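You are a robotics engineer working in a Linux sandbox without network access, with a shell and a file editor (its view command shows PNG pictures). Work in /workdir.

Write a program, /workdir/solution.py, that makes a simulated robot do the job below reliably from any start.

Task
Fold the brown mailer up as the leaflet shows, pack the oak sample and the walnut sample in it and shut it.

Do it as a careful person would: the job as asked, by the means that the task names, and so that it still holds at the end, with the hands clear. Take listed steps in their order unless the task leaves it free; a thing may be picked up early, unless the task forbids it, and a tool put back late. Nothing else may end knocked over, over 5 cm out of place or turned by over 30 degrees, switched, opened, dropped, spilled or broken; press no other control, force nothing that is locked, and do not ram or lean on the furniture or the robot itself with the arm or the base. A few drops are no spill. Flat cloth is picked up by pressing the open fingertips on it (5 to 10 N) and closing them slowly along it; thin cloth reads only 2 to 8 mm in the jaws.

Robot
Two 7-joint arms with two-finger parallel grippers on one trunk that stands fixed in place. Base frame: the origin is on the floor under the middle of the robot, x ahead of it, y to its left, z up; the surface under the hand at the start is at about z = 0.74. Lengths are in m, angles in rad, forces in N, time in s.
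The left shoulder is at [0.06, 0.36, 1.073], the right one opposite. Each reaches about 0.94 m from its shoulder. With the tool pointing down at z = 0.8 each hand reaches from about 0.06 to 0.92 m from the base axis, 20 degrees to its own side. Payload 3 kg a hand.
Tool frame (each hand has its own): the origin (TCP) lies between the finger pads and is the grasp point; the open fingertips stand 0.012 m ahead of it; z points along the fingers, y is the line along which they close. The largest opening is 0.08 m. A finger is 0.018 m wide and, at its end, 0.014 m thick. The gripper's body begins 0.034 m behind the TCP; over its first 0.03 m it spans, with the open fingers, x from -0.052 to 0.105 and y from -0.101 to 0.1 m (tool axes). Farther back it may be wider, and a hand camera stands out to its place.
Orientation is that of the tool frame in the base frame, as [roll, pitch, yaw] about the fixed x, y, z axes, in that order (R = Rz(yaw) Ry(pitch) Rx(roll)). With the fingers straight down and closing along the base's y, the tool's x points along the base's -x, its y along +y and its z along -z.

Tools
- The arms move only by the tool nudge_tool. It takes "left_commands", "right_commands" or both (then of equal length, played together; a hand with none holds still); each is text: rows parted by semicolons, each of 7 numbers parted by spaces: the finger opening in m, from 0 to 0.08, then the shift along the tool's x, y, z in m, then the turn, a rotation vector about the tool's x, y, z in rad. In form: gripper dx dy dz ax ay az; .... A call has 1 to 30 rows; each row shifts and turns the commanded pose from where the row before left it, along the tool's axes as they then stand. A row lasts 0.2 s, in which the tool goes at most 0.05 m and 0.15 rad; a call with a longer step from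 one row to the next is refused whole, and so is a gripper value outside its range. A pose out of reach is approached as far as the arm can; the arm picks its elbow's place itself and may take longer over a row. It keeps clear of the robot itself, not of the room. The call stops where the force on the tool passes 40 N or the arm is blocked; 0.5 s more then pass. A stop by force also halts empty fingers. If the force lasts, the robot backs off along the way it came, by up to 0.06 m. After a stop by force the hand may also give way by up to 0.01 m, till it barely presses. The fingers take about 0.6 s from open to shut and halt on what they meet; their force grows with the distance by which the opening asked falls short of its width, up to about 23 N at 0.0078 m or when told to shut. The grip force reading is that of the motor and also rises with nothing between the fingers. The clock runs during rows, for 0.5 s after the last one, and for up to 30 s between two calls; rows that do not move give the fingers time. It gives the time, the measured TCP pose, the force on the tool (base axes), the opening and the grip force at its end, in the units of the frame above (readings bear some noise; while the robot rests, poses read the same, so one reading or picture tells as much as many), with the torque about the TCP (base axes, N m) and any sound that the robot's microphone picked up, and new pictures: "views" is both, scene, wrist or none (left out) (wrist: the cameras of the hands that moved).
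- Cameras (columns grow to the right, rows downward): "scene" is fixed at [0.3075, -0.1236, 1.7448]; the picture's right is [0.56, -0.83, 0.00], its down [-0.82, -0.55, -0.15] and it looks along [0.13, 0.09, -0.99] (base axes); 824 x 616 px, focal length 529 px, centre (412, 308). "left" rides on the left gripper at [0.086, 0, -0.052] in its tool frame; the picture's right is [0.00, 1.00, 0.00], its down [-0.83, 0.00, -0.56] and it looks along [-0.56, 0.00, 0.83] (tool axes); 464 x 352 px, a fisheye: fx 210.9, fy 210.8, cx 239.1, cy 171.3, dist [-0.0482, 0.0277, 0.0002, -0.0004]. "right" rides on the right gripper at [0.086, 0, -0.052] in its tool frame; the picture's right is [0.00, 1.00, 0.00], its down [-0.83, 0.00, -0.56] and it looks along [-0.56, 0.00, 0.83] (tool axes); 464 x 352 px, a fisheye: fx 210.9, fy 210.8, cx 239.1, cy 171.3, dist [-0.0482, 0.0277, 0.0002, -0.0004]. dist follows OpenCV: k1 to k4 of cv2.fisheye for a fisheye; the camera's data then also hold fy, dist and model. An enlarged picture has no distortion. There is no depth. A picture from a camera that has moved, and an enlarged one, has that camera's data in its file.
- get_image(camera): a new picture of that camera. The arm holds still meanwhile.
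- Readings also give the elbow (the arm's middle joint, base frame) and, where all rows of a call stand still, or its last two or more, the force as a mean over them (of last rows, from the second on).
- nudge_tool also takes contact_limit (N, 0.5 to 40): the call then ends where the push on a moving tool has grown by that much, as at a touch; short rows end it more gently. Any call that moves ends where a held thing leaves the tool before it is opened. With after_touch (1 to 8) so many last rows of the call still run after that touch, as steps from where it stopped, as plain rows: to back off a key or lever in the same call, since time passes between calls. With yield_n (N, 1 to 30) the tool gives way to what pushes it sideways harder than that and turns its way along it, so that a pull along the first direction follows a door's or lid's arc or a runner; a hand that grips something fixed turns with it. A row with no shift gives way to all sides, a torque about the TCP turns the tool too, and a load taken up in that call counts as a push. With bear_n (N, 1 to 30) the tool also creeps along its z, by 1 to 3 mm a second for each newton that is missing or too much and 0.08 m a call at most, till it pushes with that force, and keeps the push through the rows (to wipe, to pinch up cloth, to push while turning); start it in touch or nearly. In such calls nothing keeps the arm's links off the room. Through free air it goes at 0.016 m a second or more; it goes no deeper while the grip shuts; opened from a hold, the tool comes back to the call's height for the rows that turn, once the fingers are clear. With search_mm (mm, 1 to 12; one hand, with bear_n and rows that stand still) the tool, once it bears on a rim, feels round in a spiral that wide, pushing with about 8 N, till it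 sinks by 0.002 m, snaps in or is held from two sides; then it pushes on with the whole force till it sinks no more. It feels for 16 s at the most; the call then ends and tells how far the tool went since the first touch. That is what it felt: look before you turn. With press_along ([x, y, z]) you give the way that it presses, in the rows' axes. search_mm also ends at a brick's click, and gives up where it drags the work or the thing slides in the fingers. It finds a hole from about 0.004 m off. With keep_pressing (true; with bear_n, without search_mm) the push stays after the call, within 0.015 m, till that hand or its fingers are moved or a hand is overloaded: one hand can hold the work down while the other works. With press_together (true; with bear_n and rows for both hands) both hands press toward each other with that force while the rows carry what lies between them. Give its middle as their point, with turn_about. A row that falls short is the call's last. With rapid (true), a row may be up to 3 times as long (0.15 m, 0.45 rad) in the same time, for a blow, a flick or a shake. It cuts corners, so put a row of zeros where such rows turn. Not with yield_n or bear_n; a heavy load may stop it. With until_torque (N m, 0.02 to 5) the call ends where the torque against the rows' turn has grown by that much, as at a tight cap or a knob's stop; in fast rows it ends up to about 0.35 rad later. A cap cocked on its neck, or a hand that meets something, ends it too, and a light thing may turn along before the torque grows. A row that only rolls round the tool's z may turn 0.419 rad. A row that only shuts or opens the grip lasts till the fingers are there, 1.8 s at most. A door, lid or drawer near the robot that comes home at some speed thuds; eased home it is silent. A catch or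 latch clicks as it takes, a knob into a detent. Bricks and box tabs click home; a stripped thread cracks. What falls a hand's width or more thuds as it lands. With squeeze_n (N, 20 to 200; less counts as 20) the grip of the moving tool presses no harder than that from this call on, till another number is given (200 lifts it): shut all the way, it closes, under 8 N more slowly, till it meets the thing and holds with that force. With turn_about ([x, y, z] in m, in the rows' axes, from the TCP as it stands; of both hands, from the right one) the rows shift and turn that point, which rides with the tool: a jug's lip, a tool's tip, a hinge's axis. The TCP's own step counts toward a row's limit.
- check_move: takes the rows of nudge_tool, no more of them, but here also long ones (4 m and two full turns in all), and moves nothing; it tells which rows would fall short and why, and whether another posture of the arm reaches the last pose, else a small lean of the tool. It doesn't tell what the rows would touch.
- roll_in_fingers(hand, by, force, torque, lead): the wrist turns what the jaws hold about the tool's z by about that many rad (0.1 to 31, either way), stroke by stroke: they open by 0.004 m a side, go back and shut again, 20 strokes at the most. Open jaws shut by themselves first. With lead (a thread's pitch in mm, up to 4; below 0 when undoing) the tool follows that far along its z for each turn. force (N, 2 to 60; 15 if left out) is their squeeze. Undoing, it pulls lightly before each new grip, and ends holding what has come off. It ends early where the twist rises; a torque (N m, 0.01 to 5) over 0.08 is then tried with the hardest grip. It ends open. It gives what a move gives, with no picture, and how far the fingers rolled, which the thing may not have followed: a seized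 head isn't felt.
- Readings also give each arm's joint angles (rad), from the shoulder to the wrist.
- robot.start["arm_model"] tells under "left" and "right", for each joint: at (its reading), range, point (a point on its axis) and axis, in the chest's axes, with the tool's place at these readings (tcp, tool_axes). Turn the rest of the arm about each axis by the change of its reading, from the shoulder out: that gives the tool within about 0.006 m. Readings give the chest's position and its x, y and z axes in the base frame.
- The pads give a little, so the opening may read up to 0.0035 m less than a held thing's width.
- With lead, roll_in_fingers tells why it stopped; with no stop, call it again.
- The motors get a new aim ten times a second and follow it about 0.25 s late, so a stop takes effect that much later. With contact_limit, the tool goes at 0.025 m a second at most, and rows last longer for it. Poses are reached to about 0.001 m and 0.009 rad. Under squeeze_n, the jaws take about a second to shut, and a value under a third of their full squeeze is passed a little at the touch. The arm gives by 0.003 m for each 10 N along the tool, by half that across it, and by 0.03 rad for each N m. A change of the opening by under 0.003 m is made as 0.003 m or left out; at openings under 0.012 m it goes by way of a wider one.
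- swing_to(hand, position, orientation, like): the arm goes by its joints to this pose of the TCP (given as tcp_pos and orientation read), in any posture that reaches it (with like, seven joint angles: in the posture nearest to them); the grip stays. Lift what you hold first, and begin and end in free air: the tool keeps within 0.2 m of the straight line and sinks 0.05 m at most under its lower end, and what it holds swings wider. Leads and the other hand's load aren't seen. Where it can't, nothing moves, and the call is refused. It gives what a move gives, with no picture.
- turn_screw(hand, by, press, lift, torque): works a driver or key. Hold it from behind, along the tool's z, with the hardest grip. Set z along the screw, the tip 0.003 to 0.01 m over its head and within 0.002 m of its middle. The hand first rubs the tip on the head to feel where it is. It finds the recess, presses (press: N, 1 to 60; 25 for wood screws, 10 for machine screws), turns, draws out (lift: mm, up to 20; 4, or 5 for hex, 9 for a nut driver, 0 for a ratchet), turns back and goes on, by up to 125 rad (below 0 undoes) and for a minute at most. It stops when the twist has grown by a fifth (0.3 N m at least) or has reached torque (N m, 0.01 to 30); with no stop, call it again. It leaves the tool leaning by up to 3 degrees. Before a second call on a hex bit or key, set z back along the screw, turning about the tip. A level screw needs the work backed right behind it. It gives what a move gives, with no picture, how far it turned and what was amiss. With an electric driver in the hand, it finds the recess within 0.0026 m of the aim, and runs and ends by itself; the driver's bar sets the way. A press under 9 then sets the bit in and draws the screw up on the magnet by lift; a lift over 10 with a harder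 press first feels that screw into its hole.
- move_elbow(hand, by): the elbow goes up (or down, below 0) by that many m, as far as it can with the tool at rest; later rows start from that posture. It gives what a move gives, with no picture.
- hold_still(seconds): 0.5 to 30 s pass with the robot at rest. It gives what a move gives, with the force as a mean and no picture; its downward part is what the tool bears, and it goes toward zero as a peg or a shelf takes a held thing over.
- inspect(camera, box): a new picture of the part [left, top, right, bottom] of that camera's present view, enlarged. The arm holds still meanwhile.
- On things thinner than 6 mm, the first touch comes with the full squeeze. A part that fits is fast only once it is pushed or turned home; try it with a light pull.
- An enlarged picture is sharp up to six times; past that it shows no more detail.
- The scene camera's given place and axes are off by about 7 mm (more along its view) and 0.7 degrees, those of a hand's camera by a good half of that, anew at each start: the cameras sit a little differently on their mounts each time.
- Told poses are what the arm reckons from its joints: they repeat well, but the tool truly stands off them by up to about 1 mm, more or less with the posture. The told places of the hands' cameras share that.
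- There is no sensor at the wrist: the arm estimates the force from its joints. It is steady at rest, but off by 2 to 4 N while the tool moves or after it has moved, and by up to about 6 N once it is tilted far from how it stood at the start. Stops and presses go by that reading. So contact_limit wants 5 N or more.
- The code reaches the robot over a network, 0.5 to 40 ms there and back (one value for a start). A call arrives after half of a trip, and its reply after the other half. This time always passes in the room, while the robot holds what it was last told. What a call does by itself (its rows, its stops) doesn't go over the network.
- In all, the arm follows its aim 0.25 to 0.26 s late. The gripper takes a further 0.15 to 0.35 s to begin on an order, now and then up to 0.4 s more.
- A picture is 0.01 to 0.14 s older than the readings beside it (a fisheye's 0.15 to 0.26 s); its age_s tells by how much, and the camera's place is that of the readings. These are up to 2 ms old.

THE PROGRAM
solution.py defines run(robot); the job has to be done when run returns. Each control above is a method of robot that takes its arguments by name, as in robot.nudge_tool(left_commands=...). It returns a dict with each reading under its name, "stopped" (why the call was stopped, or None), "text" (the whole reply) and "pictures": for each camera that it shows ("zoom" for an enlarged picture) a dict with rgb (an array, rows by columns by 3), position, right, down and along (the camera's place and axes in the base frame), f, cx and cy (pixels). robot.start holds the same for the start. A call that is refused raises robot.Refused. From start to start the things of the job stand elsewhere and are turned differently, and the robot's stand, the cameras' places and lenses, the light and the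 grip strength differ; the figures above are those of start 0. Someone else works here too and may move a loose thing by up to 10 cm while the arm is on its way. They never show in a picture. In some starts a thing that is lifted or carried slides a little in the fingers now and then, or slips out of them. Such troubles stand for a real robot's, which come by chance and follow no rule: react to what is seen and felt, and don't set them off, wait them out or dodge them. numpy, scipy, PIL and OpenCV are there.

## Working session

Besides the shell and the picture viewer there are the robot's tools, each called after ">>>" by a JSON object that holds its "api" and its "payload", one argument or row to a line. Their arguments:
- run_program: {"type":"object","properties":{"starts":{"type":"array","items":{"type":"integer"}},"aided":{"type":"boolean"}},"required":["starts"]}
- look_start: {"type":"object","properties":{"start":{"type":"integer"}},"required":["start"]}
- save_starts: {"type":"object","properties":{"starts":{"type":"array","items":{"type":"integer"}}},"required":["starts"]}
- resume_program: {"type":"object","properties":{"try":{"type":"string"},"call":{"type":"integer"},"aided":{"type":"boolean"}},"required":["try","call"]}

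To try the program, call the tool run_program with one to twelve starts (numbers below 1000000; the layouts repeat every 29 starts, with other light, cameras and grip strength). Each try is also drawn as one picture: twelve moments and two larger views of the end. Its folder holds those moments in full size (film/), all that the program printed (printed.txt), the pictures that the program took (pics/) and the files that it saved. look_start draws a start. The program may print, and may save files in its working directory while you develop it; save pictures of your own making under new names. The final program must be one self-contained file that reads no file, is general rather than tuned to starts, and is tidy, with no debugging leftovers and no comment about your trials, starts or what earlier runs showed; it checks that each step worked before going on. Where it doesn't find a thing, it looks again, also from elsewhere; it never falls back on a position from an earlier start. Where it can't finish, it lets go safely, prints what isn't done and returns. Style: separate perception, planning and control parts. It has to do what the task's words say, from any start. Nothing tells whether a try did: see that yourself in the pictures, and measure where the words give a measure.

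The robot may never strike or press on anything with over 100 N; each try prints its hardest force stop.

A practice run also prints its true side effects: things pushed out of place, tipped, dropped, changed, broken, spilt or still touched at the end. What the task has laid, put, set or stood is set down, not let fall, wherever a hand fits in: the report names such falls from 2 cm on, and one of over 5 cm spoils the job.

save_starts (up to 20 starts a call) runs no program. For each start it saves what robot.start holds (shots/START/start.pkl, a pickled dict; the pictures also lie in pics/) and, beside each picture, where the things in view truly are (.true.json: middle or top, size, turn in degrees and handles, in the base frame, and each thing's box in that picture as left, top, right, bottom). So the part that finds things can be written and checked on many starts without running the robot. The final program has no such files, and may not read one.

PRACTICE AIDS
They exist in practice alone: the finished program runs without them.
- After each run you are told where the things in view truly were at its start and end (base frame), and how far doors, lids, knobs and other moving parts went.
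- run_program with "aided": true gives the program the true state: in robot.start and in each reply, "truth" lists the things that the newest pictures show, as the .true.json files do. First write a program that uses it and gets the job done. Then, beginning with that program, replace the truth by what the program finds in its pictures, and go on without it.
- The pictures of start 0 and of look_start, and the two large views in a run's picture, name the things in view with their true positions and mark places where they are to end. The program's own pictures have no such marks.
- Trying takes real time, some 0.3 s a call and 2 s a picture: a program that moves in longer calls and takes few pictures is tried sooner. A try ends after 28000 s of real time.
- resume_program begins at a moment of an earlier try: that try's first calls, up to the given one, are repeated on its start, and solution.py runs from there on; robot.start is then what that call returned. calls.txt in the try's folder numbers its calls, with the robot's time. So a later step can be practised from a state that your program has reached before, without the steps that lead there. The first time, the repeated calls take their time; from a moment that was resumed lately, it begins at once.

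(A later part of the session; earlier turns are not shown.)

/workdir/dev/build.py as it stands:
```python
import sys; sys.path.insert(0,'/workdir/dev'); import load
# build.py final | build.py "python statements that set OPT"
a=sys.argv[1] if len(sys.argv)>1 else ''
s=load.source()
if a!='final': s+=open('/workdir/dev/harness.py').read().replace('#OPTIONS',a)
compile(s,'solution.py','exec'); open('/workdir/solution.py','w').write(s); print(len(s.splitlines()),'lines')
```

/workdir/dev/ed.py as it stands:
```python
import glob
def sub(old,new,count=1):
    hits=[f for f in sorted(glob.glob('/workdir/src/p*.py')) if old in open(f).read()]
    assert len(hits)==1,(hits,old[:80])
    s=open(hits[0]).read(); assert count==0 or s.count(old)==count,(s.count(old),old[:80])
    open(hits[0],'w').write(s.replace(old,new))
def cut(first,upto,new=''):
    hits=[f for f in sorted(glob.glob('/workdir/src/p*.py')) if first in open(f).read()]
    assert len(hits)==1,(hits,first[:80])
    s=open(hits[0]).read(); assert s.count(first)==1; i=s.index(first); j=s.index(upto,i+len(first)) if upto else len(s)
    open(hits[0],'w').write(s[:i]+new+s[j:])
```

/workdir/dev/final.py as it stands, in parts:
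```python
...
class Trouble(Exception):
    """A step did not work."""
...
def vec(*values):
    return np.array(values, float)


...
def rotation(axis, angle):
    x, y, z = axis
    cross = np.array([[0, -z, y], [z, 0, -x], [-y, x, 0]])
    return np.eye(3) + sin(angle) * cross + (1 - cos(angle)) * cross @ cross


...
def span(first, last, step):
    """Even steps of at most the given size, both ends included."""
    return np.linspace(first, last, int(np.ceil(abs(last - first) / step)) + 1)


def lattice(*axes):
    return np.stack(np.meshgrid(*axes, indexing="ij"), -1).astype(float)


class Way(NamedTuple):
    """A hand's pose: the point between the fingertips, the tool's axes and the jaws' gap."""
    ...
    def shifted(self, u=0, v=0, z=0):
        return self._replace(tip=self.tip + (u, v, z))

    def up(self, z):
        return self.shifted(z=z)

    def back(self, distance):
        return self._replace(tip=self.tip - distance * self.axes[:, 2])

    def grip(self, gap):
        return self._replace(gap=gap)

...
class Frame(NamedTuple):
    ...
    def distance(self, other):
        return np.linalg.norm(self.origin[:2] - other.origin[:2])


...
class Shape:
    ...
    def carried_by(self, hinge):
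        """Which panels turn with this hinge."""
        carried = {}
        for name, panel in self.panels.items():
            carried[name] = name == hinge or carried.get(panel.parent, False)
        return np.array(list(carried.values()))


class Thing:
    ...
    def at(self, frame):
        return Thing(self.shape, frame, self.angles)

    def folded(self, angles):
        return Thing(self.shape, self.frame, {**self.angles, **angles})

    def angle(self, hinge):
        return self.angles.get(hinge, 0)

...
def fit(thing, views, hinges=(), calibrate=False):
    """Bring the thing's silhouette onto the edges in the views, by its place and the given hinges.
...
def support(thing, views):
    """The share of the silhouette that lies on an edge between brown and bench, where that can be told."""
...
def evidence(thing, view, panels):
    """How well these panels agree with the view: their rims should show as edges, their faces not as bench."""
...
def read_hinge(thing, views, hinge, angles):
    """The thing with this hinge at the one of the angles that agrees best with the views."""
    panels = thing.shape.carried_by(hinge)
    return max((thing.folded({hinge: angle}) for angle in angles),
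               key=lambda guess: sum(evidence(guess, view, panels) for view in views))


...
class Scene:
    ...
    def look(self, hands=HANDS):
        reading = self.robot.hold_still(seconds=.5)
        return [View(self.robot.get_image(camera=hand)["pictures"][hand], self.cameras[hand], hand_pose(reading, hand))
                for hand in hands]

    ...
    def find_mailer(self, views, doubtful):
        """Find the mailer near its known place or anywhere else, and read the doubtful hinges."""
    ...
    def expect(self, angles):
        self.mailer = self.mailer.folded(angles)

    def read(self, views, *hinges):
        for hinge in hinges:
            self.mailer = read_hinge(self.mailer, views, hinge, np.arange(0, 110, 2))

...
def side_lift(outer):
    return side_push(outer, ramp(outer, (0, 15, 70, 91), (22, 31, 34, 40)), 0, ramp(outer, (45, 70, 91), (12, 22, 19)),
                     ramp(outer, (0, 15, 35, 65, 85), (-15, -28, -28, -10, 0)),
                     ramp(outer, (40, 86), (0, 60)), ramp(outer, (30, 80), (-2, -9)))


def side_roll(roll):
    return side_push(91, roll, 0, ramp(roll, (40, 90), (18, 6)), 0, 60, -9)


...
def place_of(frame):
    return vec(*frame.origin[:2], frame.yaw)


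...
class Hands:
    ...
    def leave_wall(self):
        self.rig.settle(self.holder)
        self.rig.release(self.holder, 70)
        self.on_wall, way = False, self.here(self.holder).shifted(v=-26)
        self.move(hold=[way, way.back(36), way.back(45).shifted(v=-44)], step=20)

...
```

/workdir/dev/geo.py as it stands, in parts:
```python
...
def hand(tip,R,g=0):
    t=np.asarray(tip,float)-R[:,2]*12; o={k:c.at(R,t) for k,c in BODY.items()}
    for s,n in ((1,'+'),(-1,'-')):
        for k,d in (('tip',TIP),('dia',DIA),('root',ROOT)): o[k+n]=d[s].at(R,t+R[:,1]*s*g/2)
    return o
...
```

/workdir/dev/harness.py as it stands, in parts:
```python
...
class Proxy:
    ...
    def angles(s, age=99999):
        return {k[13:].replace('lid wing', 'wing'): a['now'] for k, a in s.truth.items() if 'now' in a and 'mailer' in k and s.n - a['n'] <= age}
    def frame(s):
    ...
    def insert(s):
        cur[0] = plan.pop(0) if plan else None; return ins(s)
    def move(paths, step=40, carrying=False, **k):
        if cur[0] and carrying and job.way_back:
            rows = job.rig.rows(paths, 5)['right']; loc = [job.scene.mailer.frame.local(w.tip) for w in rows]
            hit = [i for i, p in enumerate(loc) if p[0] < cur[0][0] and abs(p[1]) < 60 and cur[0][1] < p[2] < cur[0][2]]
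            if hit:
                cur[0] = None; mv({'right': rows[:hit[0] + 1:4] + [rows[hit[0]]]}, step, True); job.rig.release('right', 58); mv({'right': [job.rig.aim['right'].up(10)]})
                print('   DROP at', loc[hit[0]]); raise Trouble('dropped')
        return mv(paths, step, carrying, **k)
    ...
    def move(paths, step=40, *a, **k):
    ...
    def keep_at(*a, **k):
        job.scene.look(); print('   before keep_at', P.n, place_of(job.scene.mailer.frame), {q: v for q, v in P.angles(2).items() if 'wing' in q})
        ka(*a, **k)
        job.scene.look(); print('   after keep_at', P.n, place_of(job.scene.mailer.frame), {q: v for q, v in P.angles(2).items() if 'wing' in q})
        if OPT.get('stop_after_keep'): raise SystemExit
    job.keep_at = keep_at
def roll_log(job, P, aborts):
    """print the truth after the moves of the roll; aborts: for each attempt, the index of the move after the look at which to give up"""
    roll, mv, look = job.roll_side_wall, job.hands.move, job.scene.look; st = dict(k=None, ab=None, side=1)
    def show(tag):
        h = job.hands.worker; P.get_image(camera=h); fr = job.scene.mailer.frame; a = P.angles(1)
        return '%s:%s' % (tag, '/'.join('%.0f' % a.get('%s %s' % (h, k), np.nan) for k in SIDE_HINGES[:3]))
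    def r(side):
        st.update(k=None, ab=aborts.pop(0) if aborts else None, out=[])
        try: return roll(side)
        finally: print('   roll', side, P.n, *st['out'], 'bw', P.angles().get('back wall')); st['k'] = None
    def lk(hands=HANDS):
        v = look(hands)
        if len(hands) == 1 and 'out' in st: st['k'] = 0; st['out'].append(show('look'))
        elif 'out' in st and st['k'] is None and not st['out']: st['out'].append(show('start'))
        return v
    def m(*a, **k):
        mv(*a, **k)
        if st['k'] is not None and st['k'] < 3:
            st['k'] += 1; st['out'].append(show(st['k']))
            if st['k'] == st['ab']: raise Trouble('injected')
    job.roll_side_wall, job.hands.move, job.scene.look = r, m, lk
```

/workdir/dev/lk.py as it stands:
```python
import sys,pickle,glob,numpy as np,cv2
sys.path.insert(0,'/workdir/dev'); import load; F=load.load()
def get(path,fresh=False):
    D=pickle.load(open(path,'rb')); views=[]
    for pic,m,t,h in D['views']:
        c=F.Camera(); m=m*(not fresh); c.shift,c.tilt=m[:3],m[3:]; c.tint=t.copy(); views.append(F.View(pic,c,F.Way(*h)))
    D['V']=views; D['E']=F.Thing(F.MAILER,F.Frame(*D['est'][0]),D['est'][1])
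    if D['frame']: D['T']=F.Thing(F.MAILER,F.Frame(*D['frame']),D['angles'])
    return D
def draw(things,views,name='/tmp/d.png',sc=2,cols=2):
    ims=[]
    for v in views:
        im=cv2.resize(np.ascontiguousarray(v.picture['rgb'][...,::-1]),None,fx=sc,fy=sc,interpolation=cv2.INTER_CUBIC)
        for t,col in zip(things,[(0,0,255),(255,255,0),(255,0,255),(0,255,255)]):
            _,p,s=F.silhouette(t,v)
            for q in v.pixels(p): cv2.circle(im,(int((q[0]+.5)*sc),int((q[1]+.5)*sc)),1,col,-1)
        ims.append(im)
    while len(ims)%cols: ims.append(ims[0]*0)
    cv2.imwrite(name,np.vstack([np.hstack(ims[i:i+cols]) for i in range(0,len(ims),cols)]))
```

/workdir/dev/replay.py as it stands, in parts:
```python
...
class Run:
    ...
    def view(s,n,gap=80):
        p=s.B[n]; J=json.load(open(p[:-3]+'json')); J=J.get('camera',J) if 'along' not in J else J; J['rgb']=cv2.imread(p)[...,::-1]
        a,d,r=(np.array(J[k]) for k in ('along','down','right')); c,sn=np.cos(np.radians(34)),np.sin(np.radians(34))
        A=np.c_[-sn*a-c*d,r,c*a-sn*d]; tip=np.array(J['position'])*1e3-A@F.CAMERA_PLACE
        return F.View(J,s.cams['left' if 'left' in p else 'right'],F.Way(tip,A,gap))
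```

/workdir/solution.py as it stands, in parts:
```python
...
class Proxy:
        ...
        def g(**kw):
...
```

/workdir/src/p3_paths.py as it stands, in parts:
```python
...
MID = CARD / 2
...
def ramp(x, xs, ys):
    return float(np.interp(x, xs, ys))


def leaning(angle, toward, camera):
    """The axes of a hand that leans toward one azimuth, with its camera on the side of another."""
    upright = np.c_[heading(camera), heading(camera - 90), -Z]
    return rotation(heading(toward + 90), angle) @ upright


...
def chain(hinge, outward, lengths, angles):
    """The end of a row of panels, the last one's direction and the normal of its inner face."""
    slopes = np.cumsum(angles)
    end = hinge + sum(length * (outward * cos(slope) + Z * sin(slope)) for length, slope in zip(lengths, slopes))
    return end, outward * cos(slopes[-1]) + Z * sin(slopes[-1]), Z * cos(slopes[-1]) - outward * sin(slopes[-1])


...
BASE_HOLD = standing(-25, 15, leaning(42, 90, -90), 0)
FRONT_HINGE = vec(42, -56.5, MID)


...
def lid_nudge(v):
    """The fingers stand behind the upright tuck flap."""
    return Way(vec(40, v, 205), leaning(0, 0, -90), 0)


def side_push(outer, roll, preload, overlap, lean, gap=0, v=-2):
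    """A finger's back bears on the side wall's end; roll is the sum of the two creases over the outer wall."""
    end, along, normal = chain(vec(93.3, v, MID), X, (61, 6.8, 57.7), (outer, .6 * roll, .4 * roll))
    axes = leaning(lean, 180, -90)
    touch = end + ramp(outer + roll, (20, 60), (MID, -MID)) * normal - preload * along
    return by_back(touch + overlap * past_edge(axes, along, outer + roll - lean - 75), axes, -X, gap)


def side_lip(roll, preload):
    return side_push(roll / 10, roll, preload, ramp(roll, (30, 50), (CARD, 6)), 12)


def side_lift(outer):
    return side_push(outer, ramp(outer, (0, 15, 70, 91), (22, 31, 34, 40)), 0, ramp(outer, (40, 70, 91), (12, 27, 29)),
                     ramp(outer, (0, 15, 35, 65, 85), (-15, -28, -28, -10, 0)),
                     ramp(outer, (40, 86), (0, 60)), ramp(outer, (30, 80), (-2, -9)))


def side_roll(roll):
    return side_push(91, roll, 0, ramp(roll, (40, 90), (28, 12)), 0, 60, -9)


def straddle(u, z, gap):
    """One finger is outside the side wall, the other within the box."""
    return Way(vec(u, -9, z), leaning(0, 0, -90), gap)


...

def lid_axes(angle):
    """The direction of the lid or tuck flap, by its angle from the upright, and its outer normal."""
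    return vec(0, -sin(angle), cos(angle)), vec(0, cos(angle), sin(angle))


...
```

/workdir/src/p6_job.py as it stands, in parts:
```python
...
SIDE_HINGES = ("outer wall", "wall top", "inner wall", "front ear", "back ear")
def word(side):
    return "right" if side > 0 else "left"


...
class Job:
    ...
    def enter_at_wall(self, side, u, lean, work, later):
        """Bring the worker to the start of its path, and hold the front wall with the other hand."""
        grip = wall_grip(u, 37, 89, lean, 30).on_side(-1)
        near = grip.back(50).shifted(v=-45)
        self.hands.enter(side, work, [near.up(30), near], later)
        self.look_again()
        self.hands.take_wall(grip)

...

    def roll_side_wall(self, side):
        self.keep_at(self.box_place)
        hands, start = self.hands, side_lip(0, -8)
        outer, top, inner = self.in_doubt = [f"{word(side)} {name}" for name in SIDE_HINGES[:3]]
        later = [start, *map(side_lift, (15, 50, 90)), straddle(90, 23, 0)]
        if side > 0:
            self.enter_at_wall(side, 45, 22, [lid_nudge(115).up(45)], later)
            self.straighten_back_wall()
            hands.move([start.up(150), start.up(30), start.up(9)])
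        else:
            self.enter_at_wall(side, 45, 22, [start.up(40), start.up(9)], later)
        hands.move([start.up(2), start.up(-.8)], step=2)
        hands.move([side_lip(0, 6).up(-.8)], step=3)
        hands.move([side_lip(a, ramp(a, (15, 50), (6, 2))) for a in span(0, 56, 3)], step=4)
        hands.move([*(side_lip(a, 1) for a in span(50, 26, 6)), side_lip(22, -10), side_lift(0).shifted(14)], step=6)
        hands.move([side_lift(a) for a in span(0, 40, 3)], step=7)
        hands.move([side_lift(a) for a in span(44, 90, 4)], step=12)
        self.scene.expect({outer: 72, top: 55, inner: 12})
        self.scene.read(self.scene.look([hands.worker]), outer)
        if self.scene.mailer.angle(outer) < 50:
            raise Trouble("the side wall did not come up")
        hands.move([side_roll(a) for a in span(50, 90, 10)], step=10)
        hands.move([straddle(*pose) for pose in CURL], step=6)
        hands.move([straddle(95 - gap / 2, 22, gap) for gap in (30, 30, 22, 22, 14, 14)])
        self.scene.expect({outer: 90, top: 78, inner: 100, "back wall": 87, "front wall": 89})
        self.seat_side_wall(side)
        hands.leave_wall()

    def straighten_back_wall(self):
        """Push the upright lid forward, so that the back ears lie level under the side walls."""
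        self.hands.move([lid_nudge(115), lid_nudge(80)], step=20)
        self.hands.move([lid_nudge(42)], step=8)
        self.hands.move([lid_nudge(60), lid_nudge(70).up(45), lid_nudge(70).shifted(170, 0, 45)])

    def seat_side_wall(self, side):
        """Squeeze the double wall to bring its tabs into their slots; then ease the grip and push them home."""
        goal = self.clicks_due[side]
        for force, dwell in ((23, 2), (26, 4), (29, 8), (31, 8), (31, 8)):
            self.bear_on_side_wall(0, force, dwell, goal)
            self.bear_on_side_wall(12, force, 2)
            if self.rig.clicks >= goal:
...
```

>>> {"api": "resume_program", "payload": {
  "try": "122_start1458",
  "call": 241,
  "aided": true
}}

```text
start 1458: the program ran to its end; ended at 670 s after 136 calls; force stops 2, the hardest at 46 N; side effects: none; picture: runs/128_start1458/film.png
truly, at the start (base frame, m): brown mailer middle [0.462, 0.221, 0.741], turned -7.0 degrees; oak sample middle [0.429, -0.012, 0.748], turned 146.0 degrees; brown mailer inside top [0.463, 0.225, 0.743], turned -7.0 degrees; walnut sample middle [0.481, -0.163, 0.748], turned -159.0 degrees; brown mailer lid middle [0.483, 0.392, 0.741], turned to -0.0 degrees (shut 90.0, open 0.0); brown mailer back wall middle [0.473, 0.307, 0.741], turned to -0.0 degrees (shut 90.0, open 0.0); brown mailer right lid wing middle [0.586, 0.38, 0.741], turned to 0.0 degrees (shut 90.0, open 0.0); brown mailer tuck flap middle [0.492, 0.473, 0.741], turned to -0.0 degrees (shut 90.0, open 0.0); brown mailer left lid wing middle [0.379, 0.405, 0.741], turned to 0.0 degrees (shut 90.0, open 0.0); brown mailer right back ear middle [0.586, 0.292, 0.741], turned to 0.0 degrees (shut 90.0, open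 0.0); brown mailer left back ear middle [0.358, 0.319, 0.741], turned to 0.0 degrees (shut 90.0, open 0.0); end bracket middle [0.525, -0.288, 0.757], turned 5.0 degrees; brown mailer right outer wall middle [0.585, 0.206, 0.741], turned to -0.0 degrees (shut 90.0, open 0.0); brown mailer left outer wall middle [0.339, 0.235, 0.741], turned to -0.0 degrees (shut 90.0, open 0.0); brown mailer right wall top middle [0.619, 0.202, 0.741], turned to 0.0 degrees (shut 90.0, open 0.0); brown mailer left wall top middle [0.306, 0.239, 0.741], turned to -0.0 degrees (shut 90.0, open 0.0)
truly, at the end (base frame, m): brown mailer middle [0.523, 0.105, 0.741], turned -92.0 degrees; oak sample middle [0.66, -0.184, 0.748], turned 146.0 degrees; brown mailer inside top [0.527, 0.105, 0.743], turned -92.0 degrees; walnut sample middle [0.385, -0.201, 0.748], turned -159.0 degrees; brown mailer tuck flap middle [0.573, 0.104, 0.938], turned to 2.1 degrees (shut 90.0, open 0.0); brown mailer left lid wing middle [0.584, 0.208, 0.857], turned to 0.0 degrees (shut 90.0, open 0.0); brown mailer right lid wing middle [0.579, -0.001, 0.858], turned to -1.2 degrees (shut 90.0, open 0.0); brown mailer right inner wall middle [0.52, -0.006, 0.815], turned to 23.4 degrees (shut 90.0, open 0.0); brown mailer right wall top middle [0.519, -0.028, 0.79], turned to 62.2 degrees (shut 90.0, open 0.0); brown mailer lid middle [0.581, 0.103, 0.857], turned to 11.9 degrees (shut 90.0, open 0.0); brown mailer left front ear middle [0.49, 0.198, 0.773], turned to 84.0 degrees (shut 90.0, open 0.0); brown mailer right front ear middle [0.485, 0.014, 0.773], turned to 85.9 degrees (shut 90.0, open 0.0); brown mailer left back ear middle [0.56, 0.197, 0.773], turned to 82.8 degrees (shut 90.0, open 0.0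); brown mailer right outer wall middle [0.52, -0.009, 0.764], turned to 48.3 degrees (shut 90.0, open 0.0); brown mailer left inner wall middle [0.528, 0.296, 0.742], turned to 0.3 degrees (shut 90.0, open 0.0); brown mailer left wall top middle [0.527, 0.263, 0.742], turned to -0.3 degrees (shut 90.0, open 0.0)
truly, parts that move: brown mailer lid turns from 90 (shut) to 0 (open) degrees: -0 at the start, -0 to 12.5 on the way, 11.9 at the end; brown mailer back wall turns from 90 (shut) to 0 (open) degrees: -0 at the start, -0 to 88.6 on the way, 83.4 at the end; brown mailer right lid wing turns from 90 (shut) to 0 (open) degrees: 0 at the start, -1.2 to 0.1 on the way, -1.2 at the end; brown mailer tuck flap turns from 90 (shut) to 0 (open) degrees: -0 at the start, -0 to 2.2 on the way, 2.1 at the end; brown mailer left lid wing turns from 90 (shut) to 0 (open) degrees: 0 at the start, 0 to 0 on the way, 0 at the end; brown mailer right back ear turns from 90 (shut) to 0 (open) degrees: 0 at the start, 0 to 110.6 on the way, 84 at the end; brown mailer left back ear turns from 90 (shut) to 0 (open) degrees: 0 at the start, 0 to 83 on the way, 82.8 at the end; brown mailer right outer wall turns from 90 (shut) to 0 (open) degrees: -0 at the start, -0 to 89.7 on the way, 48.3 at the end
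wall in: injected
   read 277 right inner wall 12 true 22.0 
   read 277 right wall top 60 true 51.8 
   read 277 right inner wall 12 true 22.0 
   stop 303 stopped in row 13 (right hand): the force on the tool passed its limit at 44 N (the readin l [-48.2 -55.5  36.2] F[-1.   1.5  0.6] q[-0.5  0.6  0.8  2.6 -0.1  0.1 -1.3] r [75.7 -5.9 59.2] F[6.3 0.7 9.5] q[ 0.1  0.7  0.6  2.  -0.6  0.7  1.2]
   roll 1 303 start:nan/nan/nan look:51/67/23 1:48/68/23 bw 85.4
Could not roll the right wall in: stopped in row 13 (right hand): the force on the tool passed its limit at 44 N (the readings are from after the stop); the commanded pose is now the measured one
   read 312 right outer wall 56 true 47.7 
   read 312 right inner wall 6 true 16.7 
   read 312 right inner wall 6 true 16.7 
   follow 319 True sup 0.92 err [ 2.7 -0.6  0. ] 0.1
   stop 338 stopped in row 13 (right hand): the force on the tool passed its limit at 46 N (the readin l [-45.8 -56.1  36.2] F[ 1.4 -1.3  3.3] q[-0.5  0.6  0.8  2.6 -0.1  0.1 -1.3] r [68.9 -7.  61.4] F[2.7 0.1 7. ] q[ 0.1  0.7  0.6  2.  -0.6  0.7  1.1]
   roll 1 338 start:nan/nan/nan look:57/70/17 1:66/84/24 bw 85.4
Could not roll the right wall in: stopped in row 13 (right hand): the force on the tool passed its limit at 46 N (the readings are from after the stop); the commanded pose is now the measured one
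   read 347 right outer wall 64 true 48.3 
   read 347 right inner wall 12 true 23.4 
   read 347 right outer wall 62 true 48.3 
   read 347 right inner wall 10 true 23.4 
   follow 354 True sup 0.82 err [ 9.2 -0.4  0. ] 0.3
   roll 1 354 start:nan/nan/nan bw 83.4
Could not roll the right wall in: the mailer has moved
   read 362 right outer wall 66 true 48.3 
   read 362 right inner wall 12 true 23.4 
   read 362 right outer wall 62 true 48.3 
   read 362 right inner wall 10 true 23.4 
   follow 369 True sup 0.82 err [ 9.2 -0.1  0. ] 0.3
   roll 1 369 start:nan/nan/nan bw 83.4
Could not roll the right wall in: the mailer has moved
   read 377 right outer wall 66 true 48.3 
   read 377 right inner wall 16 true 23.4 
   read 377 right outer wall 60 true 48.3 
   read 377 right inner wall 16 true 23.4 
roll the right wall in n377 t670 real599 False at [521.6 104.2 268.4] err [ 0.8 -1.1  0. ] -0.1 | bw=83 fw=83 lbe=83 lfe=84 lid=12 rbe=84 rfe=86 riw=23 row=48 rwt=62 rw=-1 tf=2
Not done: roll the right wall in; roll the left wall in; pack the first sample; pack the second sample; fold the right wing; fold the left wing; shut the lid
```

```bash
cd /workdir && head -5 runs/128_start1458/printed.txt | cut -c1-200; ls runs/128_start1458/pics | grep right | tr '\n' ' '; grep -E "^(27[5-9]|2[89][0-9]|30[0-4]) " runs/128_start1458/calls.txt | awk '{printf "%s%s ",$1,substr($4,1,1)}'
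```

```text
   roll 1 268 start:nan/nan/nan look:63/67/13 1:81/82/12 2:89/98/49 bw 85.8
Could not roll the right wall in: injected
   read 277 right inner wall 12 true 22.0 
   read 277 right wall top 60 true 51.8 
   read 277 right inner wall 12 true 22.0 
290_right.json 290_right.png 291_right.json 291_right.png 307_right.json 307_right.png 308_right.json 308_right.png 310_right.json 310_right.png 313_right.json 313_right.png 322_right.json 322_right.png 329_right.json 329_right.png 330_right.json 330_right.png 346_right.json 346_right.png 347_right.json 347_right.png 349_right.json 349_right.png 359_right.json 359_right.png 366_right.json 366_right.png 367_right.json 367_right.png 383_right.json 383_right.png 384_right.json 384_right.png 386_right.json 386_right.png 396_right.json 396_right.png 403_right.json 403_right.png 404_right.json 404_right.png 412_right.json 412_right.png 418_right.json 418_right.png 419_right.json 419_right.png 428_right.json 428_right.png 275h 276g 277g 278s 279s 280n 281h 282g 283g 284g 285n 286n 287n 288n 289n 290n 291n 292n 293n 294n 295n 296n 297n 298h 299g 300g 301n 302g 303n 304n 
```

```bash
cd /workdir && python3 - <<'E'
import sys; sys.path.insert(0,'dev')
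from ed import *
sub("ramp(outer, (40, 70, 91), (12, 27, 29)),","ramp(outer, (45, 70, 91), (12, 22, 19)),")
sub("ramp(roll, (40, 90), (28, 12)), 0, 60, -9)","ramp(roll, (40, 90), (18, 6)), 0, 60, -9)")
cut("def straddle(u, z, gap):","def lid_axes(angle):",'''def straddle(u, z, gap, tilt=0):
    """One finger is outside the side wall, the other within the box; the hand tilts outward with the wall."""
    turn = rotation(Y, tilt)
    return Way(SIDE_HINGE + turn @ (vec(u, -9, z) - SIDE_HINGE), turn @ leaning(0, 0, -90), gap)


def side_curl():
    """The inner finger turns the inner wall down. The jaws narrow before each descent, lest it slip off the end."""
    stages = (72, 50, 41, 48), (75, 39, 31, 42), (78, 29, 22, 36)
    return [straddle(u, z, gap) for u, high, low, gap in stages for z in (high, high, low)]


''')
sub('''FRONT_HINGE = vec(42, -56.5, MID)
''','''FRONT_HINGE, SIDE_HINGE = vec(42, -56.5, MID), vec(93.3, 0, MID)
''')
sub("chain(vec(93.3, v, MID), X,","chain(SIDE_HINGE + v * Y, X,")
cut("    def roll_side_wall(self, side):","    def straighten_back_wall(self):",'''    def roll_side_wall(self, side):
        self.keep_at(self.box_place)
        hands, hinges = self.hands, [f"{word(side)} {name}" for name in SIDE_HINGES[:3]]
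        outer, top, inner = map(self.scene.mailer.angle, hinges)
        self.in_doubt = hinges
        if outer > 35 and top + inner > 55:
            self.catch_side_wall(side, np.clip(84 - outer, 0, 33))
        else:
            self.raise_side_wall(side, hinges)
        hands.move(side_curl(), step=6)
        hands.move([straddle(95 - gap / 2, 22, gap) for gap in (30, 30, 22, 22, 14, 14)])
        self.scene.expect({**dict(zip(hinges, (90, 78, 100))), "back wall": 87, "front wall": 89})
        self.seat_side_wall(side)
        hands.leave_wall()

    def enter_at_side(self, side, work, later):
        later = [*later, straddle(90, 23, 0)]
        if side < 0:
            return self.enter_at_wall(side, 45, 22, work, later)
        self.enter_at_wall(side, 45, 22, [lid_nudge(115).up(45)], later)
        self.straighten_back_wall()
        self.hands.move([work[0].up(110), *work])

    def raise_side_wall(self, side, hinges):
        """Lift the flat side wall by its edge, stand it up and roll it over, till the jaws are astride it."""
        hands, start = self.hands, side_lip(0, -8)
        self.enter_at_side(side, [start.up(40), start.up(9)], [start, *map(side_lift, (15, 50, 90))])
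        hands.move([start.up(2), start.up(-.8)], step=2)
        hands.move([side_lip(0, 6).up(-.8)], step=3)
        hands.move([side_lip(a, ramp(a, (15, 50), (6, 2))) for a in span(0, 56, 3)], step=4)
        hands.move([*(side_lip(a, 1) for a in span(50, 26, 6)), side_lip(22, -10), side_lift(0).shifted(14)], step=6)
        hands.move([side_lift(a) for a in span(0, 40, 3)], step=7)
        hands.move([side_lift(a) for a in span(44, 90, 4)], step=12)
        self.scene.expect(dict(zip(hinges, (72, 55, 12))))
        self.scene.read(self.scene.look([hands.worker]), hinges[0])
        if self.scene.mailer.angle(hinges[0]) < 50:
            raise Trouble("the side wall did not come up")
        hands.move([side_roll(a) for a in span(50, 90, 10)], step=10)
        hands.move([straddle(78, 58, 60), straddle(78, 53, 60), *[straddle(78, 53, 48)] * 3], step=6)

    def catch_side_wall(self, side, tilt):
        """Come down astride a side wall that has been rolled before and has sprung back, and stand it up."""
        down = straddle(86, 53, 64, tilt)
        self.enter_at_side(side, [down.back(110), down.back(60)], [down])
        self.hands.move([down, *[down.grip(48)] * 3], step=8)
        self.hands.move([straddle(72 + 14 * share, 53, 48, tilt * share) for share in span(1, 0, .1)], step=8)

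''')
E
grep -n "^def span" -A4 src/p0*.py; grep -n "def back" -A3 src/p0*.py
python3 - <<'E'
s=open('/workdir/dev/harness.py').read()
i=s.index('def roll_log(')
s=s[:i]+'''def roll_log(job, P, aborts):
    """print the truth after the moves of the roll; aborts: for each attempt, the tag after which to give up"""
    import traceback
    roll, mv = job.roll_side_wall, job.hands.move; st = dict(on=False)
    def show(tag, age=1):
        h = job.hands.worker; P.get_image(camera=h); a = P.angles(age)
        return '%s:%s' % (tag, '/'.join('%.0f' % a.get('%s %s' % (h, k), np.nan) for k in SIDE_HINGES[:3]))
    def r(side):
        st.update(on=True, ab=aborts.pop(0) if aborts else None, out=['was %s est %s' % tuple('/'.join('%.0f' % f('%s %s' % (word(side), k)) for k in SIDE_HINGES[:3]) for f in (lambda k: P.angles().get(k, 0), job.scene.mailer.angle))])
        try: return roll(side)
        finally: print('   roll', side, P.n, *st['out'], 'bw', P.angles().get('back wall')); st['on'] = False
    def m(work=(), *a, **k):
        mv(work, *a, **k)
        if st['on'] and work:
            w = work[-1]; fn = traceback.extract_stack()[-2].name
            tag = {('raise_side_wall', 48): 'astride', ('catch_side_wall', 48): 'catch', ('roll_side_wall', 36): 'curl', ('roll_side_wall', 14): 'shut'}.get((fn, round(w.gap))) or (fn == 'raise_side_wall' and w.gap == 60 and ('lift' if w.tip[2] > 80 else 'rolled'))
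            if tag:
                st['out'].append(show(tag))
                if tag == st['ab']: raise Trouble('injected')
    job.roll_side_wall, job.hands.move = r, m
'''
open('/workdir/dev/harness.py','w').write(s)
E
python3 dev/build.py "OPT.update(verbose=0,oracle=True,resume='/workdir/dev/state_1458.pkl',until='roll the left',hook=lambda j,P: roll_log(j,P,['curl','shut',None,'rolled','astride','shut',None]))"
```

```text
69:def span(first, last, step):
70-    """Even steps of at most the given size, both ends included."""
71-    return np.linspace(first, last, int(np.ceil(abs(last - first) / step)) + 1)
72-
73-
90:    def back(self, distance):
91-        return self._replace(tip=self.tip - distance * self.axes[:, 2])
92-
93-    def grip(self, gap):
2247 lines
```

>>> {"api": "resume_program", "payload": {
  "try": "122_start1458",
  "call": 241,
  "aided": true
}}

```text
start 1458: the program ran to its end; ended at 847 s after 244 calls; force stops 0; side effects: none; picture: runs/129_start1458/film.png
truly, at the start (base frame, m): brown mailer middle [0.462, 0.221, 0.741], turned -7.0 degrees; oak sample middle [0.429, -0.012, 0.748], turned 146.0 degrees; brown mailer inside top [0.463, 0.225, 0.743], turned -7.0 degrees; walnut sample middle [0.481, -0.163, 0.748], turned -159.0 degrees; brown mailer lid middle [0.483, 0.392, 0.741], turned to -0.0 degrees (shut 90.0, open 0.0); brown mailer back wall middle [0.473, 0.307, 0.741], turned to -0.0 degrees (shut 90.0, open 0.0); brown mailer right lid wing middle [0.586, 0.38, 0.741], turned to 0.0 degrees (shut 90.0, open 0.0); brown mailer tuck flap middle [0.492, 0.473, 0.741], turned to -0.0 degrees (shut 90.0, open 0.0); brown mailer left lid wing middle [0.379, 0.405, 0.741], turned to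 0.0 degrees (shut 90.0, open 0.0); brown mailer right back ear middle [0.586, 0.292, 0.741], turned to 0.0 degrees (shut 90.0, open 0.0); brown mailer left back ear middle [0.358, 0.319, 0.741], turned to 0.0 degrees (shut 90.0, open 0.0); end bracket middle [0.525, -0.288, 0.757], turned 5.0 degrees; brown mailer right outer wall middle [0.585, 0.206, 0.741], turned to -0.0 degrees (shut 90.0, open 0.0); brown mailer left outer wall middle [0.339, 0.235, 0.741], turned to -0.0 degrees (shut 90.0, open 0.0); brown mailer right wall top middle [0.619, 0.202, 0.741], turned to 0.0 degrees (shut 90.0, open 0.0); brown mailer left wall top middle [0.306, 0.239, 0.741], turned to -0.0 degrees (shut 90.0, open 0.0)
truly, at the end (base frame, m): brown mailer middle [0.517, 0.103, 0.741], turned -91.0 degrees; oak sample middle [0.66, -0.184, 0.748], turned 146.0 degrees; brown mailer inside top [0.521, 0.103, 0.743], turned -91.0 degrees; walnut sample middle [0.385, -0.201, 0.748], turned -159.0 degrees; brown mailer left lid wing middle [0.571, 0.206, 0.858], turned to 4.0 degrees (shut 90.0, open 0.0); brown mailer tuck flap middle [0.564, 0.102, 0.939], turned to 0.4 degrees (shut 90.0, open 0.0); brown mailer left wall top middle [0.519, 0.193, 0.802], turned to 90.6 degrees (shut 90.0, open 0.0); brown mailer right lid wing middle [0.568, -0.003, 0.858], turned to -0.6 degrees (shut 90.0, open 0.0); brown mailer lid middle [0.57, 0.102, 0.857], turned to 4.6 degrees (shut 90.0, open 0.0); brown mailer right wall top middle [0.515, 0.013, 0.803], turned to 88.4 degrees (shut 90.0, open 0.0); brown mailer left outer wall middle [0.519, 0.197, 0.772], turned to 89.5 degrees (shut 90.0, open 0.0); brown mailer left inner wall middle [0.519, 0.189, 0.772], turned to 88.8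 degrees (shut 90.0, open 0.0); brown mailer right outer wall middle [0.515, 0.01, 0.772], turned to 89.5 degrees (shut 90.0, open 0.0); brown mailer right inner wall middle [0.515, 0.017, 0.773], turned to 91.0 degrees (shut 90.0, open 0.0); brown mailer front wall middle [0.46, 0.104, 0.772], turned to 89.2 degrees (shut 90.0, open 0.0); brown mailer back wall middle [0.574, 0.102, 0.772], turned to 89.4 degrees (shut 90.0, open 0.0)
truly, parts that move: brown mailer lid turns from 90 (shut) to 0 (open) degrees: -0 at the start, -0 to 12.4 on the way, 4.6 at the end; brown mailer back wall turns from 90 (shut) to 0 (open) degrees: -0 at the start, -0 to 89.4 on the way, 89.4 at the end; brown mailer right lid wing turns from 90 (shut) to 0 (open) degrees: 0 at the start, -0.6 to 0.1 on the way, -0.6 at the end; brown mailer tuck flap turns from 90 (shut) to 0 (open) degrees: -0 at the start, -0 to 2.2 on the way, 0.4 at the end; brown mailer left lid wing turns from 90 (shut) to 0 (open) degrees: 0 at the start, 0 to 4 on the way, 4 at the end; brown mailer right back ear turns from 90 (shut) to 0 (open) degrees: 0 at the start, 0 to 90 on the way, 89.5 at the end; brown mailer left back ear turns from 90 (shut) to 0 (open) degrees: 0 at the start, 0 to 90 on the way, 89.5 at the end; brown mailer right outer wall turns from 90 (shut) to 0 (open) degrees: -0 at the start, -0 to 90.4 on the way, 89.5 at the end
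   roll 1 269 was 0/0/0 est 0/0/0 lift:74/53/12 rolled:90/76/12 astride:87/93/16 curl:89/97/51 bw 85.8
Could not roll the right wall in: injected
   roll 1 299 was 49/54/23 est 49/54/23 catch:44/83/35 catch:89/77/32 curl:90/98/49 shut:90/79/88 bw 85.9
Could not roll the right wall in: injected
   note 339 heard: click, click
   roll 1 348 was 51/56/46 est 51/56/46 catch:45/66/54 catch:90/61/49 curl:90/82/68 shut:89/76/95 bw 88.0
roll the right wall in n352 t615 real469 True at [520.9 100.1 268.7] err [ 0.9 -0.9 -0. ] -0.2 | bw=88 fw=89 lbe=83 lfe=84 lid=8 rbe=90 rfe=90 riw=91 row=90 rwt=88
   roll -1 372 was 0/-0/0 est 0/-0/0 lift:75/51/13 rolled:90/75/13 bw 88.0
Could not roll the left wall in: injected
   (fit sup 0.33)
   follow 387 False sup 0.23 err [-48.1  -2.7  -0. ] -0.4
   roll -1 387 was 43/36/4 est 43/36/4 bw 88.1
Could not roll the left wall in: the mailer has moved
   read 395 left outer wall 108 true 19.1 (old)
   read 395 left wall top 78 true 26.1 
   read 395 left inner wall 96 true 0.9 
   (fit sup 0.38)
   roll -1 436 was 19/26/1 est 18/26/1 lift:74/58/8 rolled:90/75/12 astride:86/94/13 curl:90/99/46 shut:89/83/83 bw 87.9
Could not roll the left wall in: injected
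   note 468 heard: click, click
   roll -1 481 was 50/56/45 est 50/56/45 catch:45/68/53 catch:88/61/50 curl:88/84/66 shut:89/76/95 bw 89.2
roll the left wall in n485 t847 real1109 True at [516.6 104.2 268.8] err [-1.2 -0.4 -0. ] -0.0 | bw=89 fw=89 lbe=90 lfe=90 liw=89 low=90 lwt=91 lw=4 lid=5 rbe=90 rfe=90 riw=91 row=90 rwt=88
```

```bash
cd /workdir && cat > dev/tside.py <<'E'
import sys,time; sys.path.insert(0,'/workdir/dev')
from lk import *
SPRUNG=[(0,0,0),(5,12,5),(20,26,2),(35,35,4),(48,55,22),(50,56,45),(60,62,65),(75,70,85),(90,80,98)]
for f in sorted(glob.glob('/workdir/runs/129_start1458/look_*.pkl')):
    D=get(f); V=D['V']
    if len(V)<2 or V[0].hand.tip[2]<1070 or V[0].hand.gap<75 or V[1].hand.gap<75: continue
    s='right' if 'right' in D['step'] else 'left'; H=[f'{s} {k}' for k in F.SIDE_HINGES[:3]]
    m=D['E'].folded(dict(zip(H,(72,55,12)))); panels=m.shape.carried_by(H[0])
    ev=lambda g:sum(F.evidence(g,v,panels) for v in V)
    def seq(g):
        for h in H: g=F.read_hinge(g,V,h,np.arange(0,110,2))
        return g
    a=lambda g:[int(g.angle(h)) for h in H]
    t=time.time(); fam=max((m.folded(dict(zip(H,x))) for x in SPRUNG),key=ev); 
    lat=max((m.folded(dict(zip(H,x))) for x in F.lattice(range(0,91,10),range(0,91,18),range(0,101,20)).reshape(-1,3)),key=ev)
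    print(D['n'],'true',[round(D['angles'].get(h,-1)) for h in H],'off %.1f'%D['E'].frame.distance(D['T'].frame),'old',a(seq(seq(m))),'fam',a(fam),a(seq(seq(fam))),'lat',a(lat),a(seq(seq(lat))),'%.1fs'%(time.time()-t),flush=True)
E
python3 dev/tside.py; grep -n "in_doubt\|find_mailer\|scene.read" src/*.py
```

```text
src/p2b_scene.py:65:    def find_mailer(self, views, doubtful):
src/p6_job.py:37:        self.in_doubt = []                  # hinges that are being worked
src/p6_job.py:71:                self.in_doubt = []
src/p6_job.py:100:            if self.scene.find_mailer(views, self.in_doubt) and self.scene.find_samples(views, samples):
src/p6_job.py:116:        self.scene.read(views, *folds)
src/p6_job.py:274:        self.in_doubt = ["front wall"]
src/p6_job.py:294:        self.in_doubt = ["tuck flap"]
src/p6_job.py:309:        self.in_doubt = ["back wall", "lid", "tuck flap"]
src/p6_job.py:336:        self.in_doubt = [f"{word(side)} back ear", f"{word(side)} front ear"]
src/p6_job.py:361:        self.in_doubt = []
src/p6_job.py:370:        self.in_doubt = hinges
src/p6_job.py:400:        self.scene.read(self.scene.look([hands.worker]), hinges[0])
src/p6_job.py:447:        self.in_doubt = [f"{word(side)} wing"]
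src/p6_job.py:458:            self.scene.read(self.scene.look(), "right wing", "left wing")
src/p6_job.py:469:        self.in_doubt = ["lid", "tuck flap"]
```

```bash
cd /workdir && sed -i 's/V\[0\].hand.tip\[2\]<1070 or V\[0\].hand.gap<75 or V\[1\].hand.gap<75/abs(V[0].hand.tip[2]-1080)>4 or abs(V[1].hand.tip[2]-1080)>4/' dev/tside.py && python3 dev/tside.py; ls runs/129_start1458/*.pkl | wc -l
```

```text
278 true [49, 54, 23] off 2.7 old [54, 58, 14] fam [48, 55, 22] [50, 58, 22] lat [50, 54, 80] [50, 8, 80] 5.6s
309 true [51, 56, 46] off 1.9 old [52, 50, 52] fam [50, 56, 45] [52, 52, 50] lat [50, 72, 100] [50, 70, 32] 6.1s
381 true [43, 36, 4] off 2.5 old [42, 32, 12] fam [90, 80, 98] [42, 84, 98] lat [40, 90, 80] [40, 106, 80] 4.8s
395 true [19, 26, 1] off 48.1 old [108, 108, 32] fam [75, 70, 85] [30, 66, 20] lat [30, 72, 80] [32, 72, 12] 6.1s
446 true [50, 56, 45] off 0.4 old [50, 34, 74] fam [50, 56, 45] [50, 60, 44] lat [50, 54, 60] [50, 52, 54] 6.2s
21
```

```bash
cd /workdir && grep -n "^def support" -A14 src/p1*.py; grep -n "^def fit" -A4 src/p1*.py; cat > dev/tside2.py <<'E'
import sys,time; sys.path.insert(0,'/workdir/dev')
from replay import *
SPRUNG=[(0,0,0),(5,14,5),(18,26,2),(33,33,4),(48,56,10),(50,56,42),(90,80,98)]
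def test(tag,m,V,s,T=None):
    H=[f'{s} {k}' for k in F.SIDE_HINGES[:3]]; t=time.time()
    G=[F.fit(m.folded(dict(zip(H,x))),V,['front wall','back wall','lid']) for x in SPRUNG]; S=[F.support(g,V) for g in G]; k=int(np.argmax(S))
    print(tag,np.round(np.array(S)*100).astype(int),SPRUNG[k],'err %.1f'%G[k].frame.distance(T.frame) if T else F.place_of(G[k].frame),'%.1fs'%(time.time()-t),flush=True)
for f in sorted(glob.glob('/workdir/runs/129_start1458/look_*.pkl')):
    D=get(f); V=D['V']
    if len(V)<2 or abs(V[0].hand.tip[2]-1080)>4 or abs(V[1].hand.tip[2]-1080)>4: continue
    s='right' if 'right' in D['step'] else 'left'
    test((D['n'],[round(D['angles'].get(f'{s} {k}',-1)) for k in F.SIDE_HINGES[:3]]),D['E'].at(D['T'].frame) if D['n']==395 else D['E'],V,s,D['T'])
A={"front wall":82,"back wall":85,"lid":13,"tuck flap":2,**{f"{s} {e} ear":83 for s in("left","right") for e in("front","back")}}
for d,n0,ns in (('122_start1458',242,(242,275,309,343,409)),('122_start1467',200,(233,))):
    R=Run(d); R.sc.expect(A); R.sc.find_mailer([R.view(n0),R.view(n0+1)],[])
    for n in ns:
        if n in R.B: test((d,n),R.sc.mailer,[R.view(n),R.view(n+1)],'right')
E
python3 dev/tside2.py
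```

```text
248:def support(thing, views):
249-    """The share of the silhouette that lies on an edge between brown and bench, where that can be told."""
250-    hits = tests = 0
251-    for view in views:
252-        _, points, step = silhouette(thing, view)
253-        inside, outside = points - 4 * step, points + 4 * step
254-        (bare, brown), (bench, brown_too) = view.classes(inside), view.classes(outside)
255-        warm, pale, light = view.colours(inside) - view.colours(outside)
256-        alike = (np.hypot(warm, pale) < .12) & (abs(light) < .6)
257-        found = np.isfinite(find_edges(view, points, step, 2))
258-        hits += found.sum()
259-        tests += (found | bare | (brown & (bench | (brown_too & alike)))).sum()
260-    return hits / (tests + 6)
211:def fit(thing, views, hinges=(), calibrate=False):
212-    """Bring the thing's silhouette onto the edges in the views, by its place and the given hinges.
213-
214-    With calibrate, the cameras' tilts are fitted too.
215-    """
(278, [49, 54, 23]) [73 73 73 74 90 96 80] (50, 56, 42) err 2.1 0.9s
(309, [51, 56, 46]) [73 72 73 73 87 95 82] (50, 56, 42) err 1.2 0.9s
(381, [43, 36, 4]) [76 77 83 84 88 81 85] (48, 56, 10) err 1.1 0.7s
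(395, [19, 26, 1]) [83 85 97 87 79 79 86] (18, 26, 2) err 1.1 0.7s
(446, [50, 56, 45]) [72 71 71 71 86 96 84] (50, 56, 42) err 1.7 0.7s
('122_start1458', 242) [91 83 80 73 77 74 84] (0, 0, 0) [519.9 101.4 268.2] 0.8s
('122_start1458', 275) [75 73 74 74 96 88 78] (48, 56, 10) [519.6 103.2 267.9] 0.8s
('122_start1458', 309) [73 72 74 74 97 88 78] (48, 56, 10) [522.4 104.9 267.7] 0.8sTraceback (most recent call last):
  File "/workdir/dev/tside2.py", line 17, in <module>
    if n in R.B: test((d,n),R.sc.mailer,[R.view(n),R.view(n+1)],'right')
                                                   ~~~~~~^^^^^
  File "/workdir/dev/replay.py", line 14, in view
    p=s.B[n]; J=json.load(open(p[:-3]+'json')); J=J.get('camera',J) if 'along' not in J else J; J['rgb']=cv2.imread(p)[...,::-1]
      ~~~^^^
KeyError: 344
```

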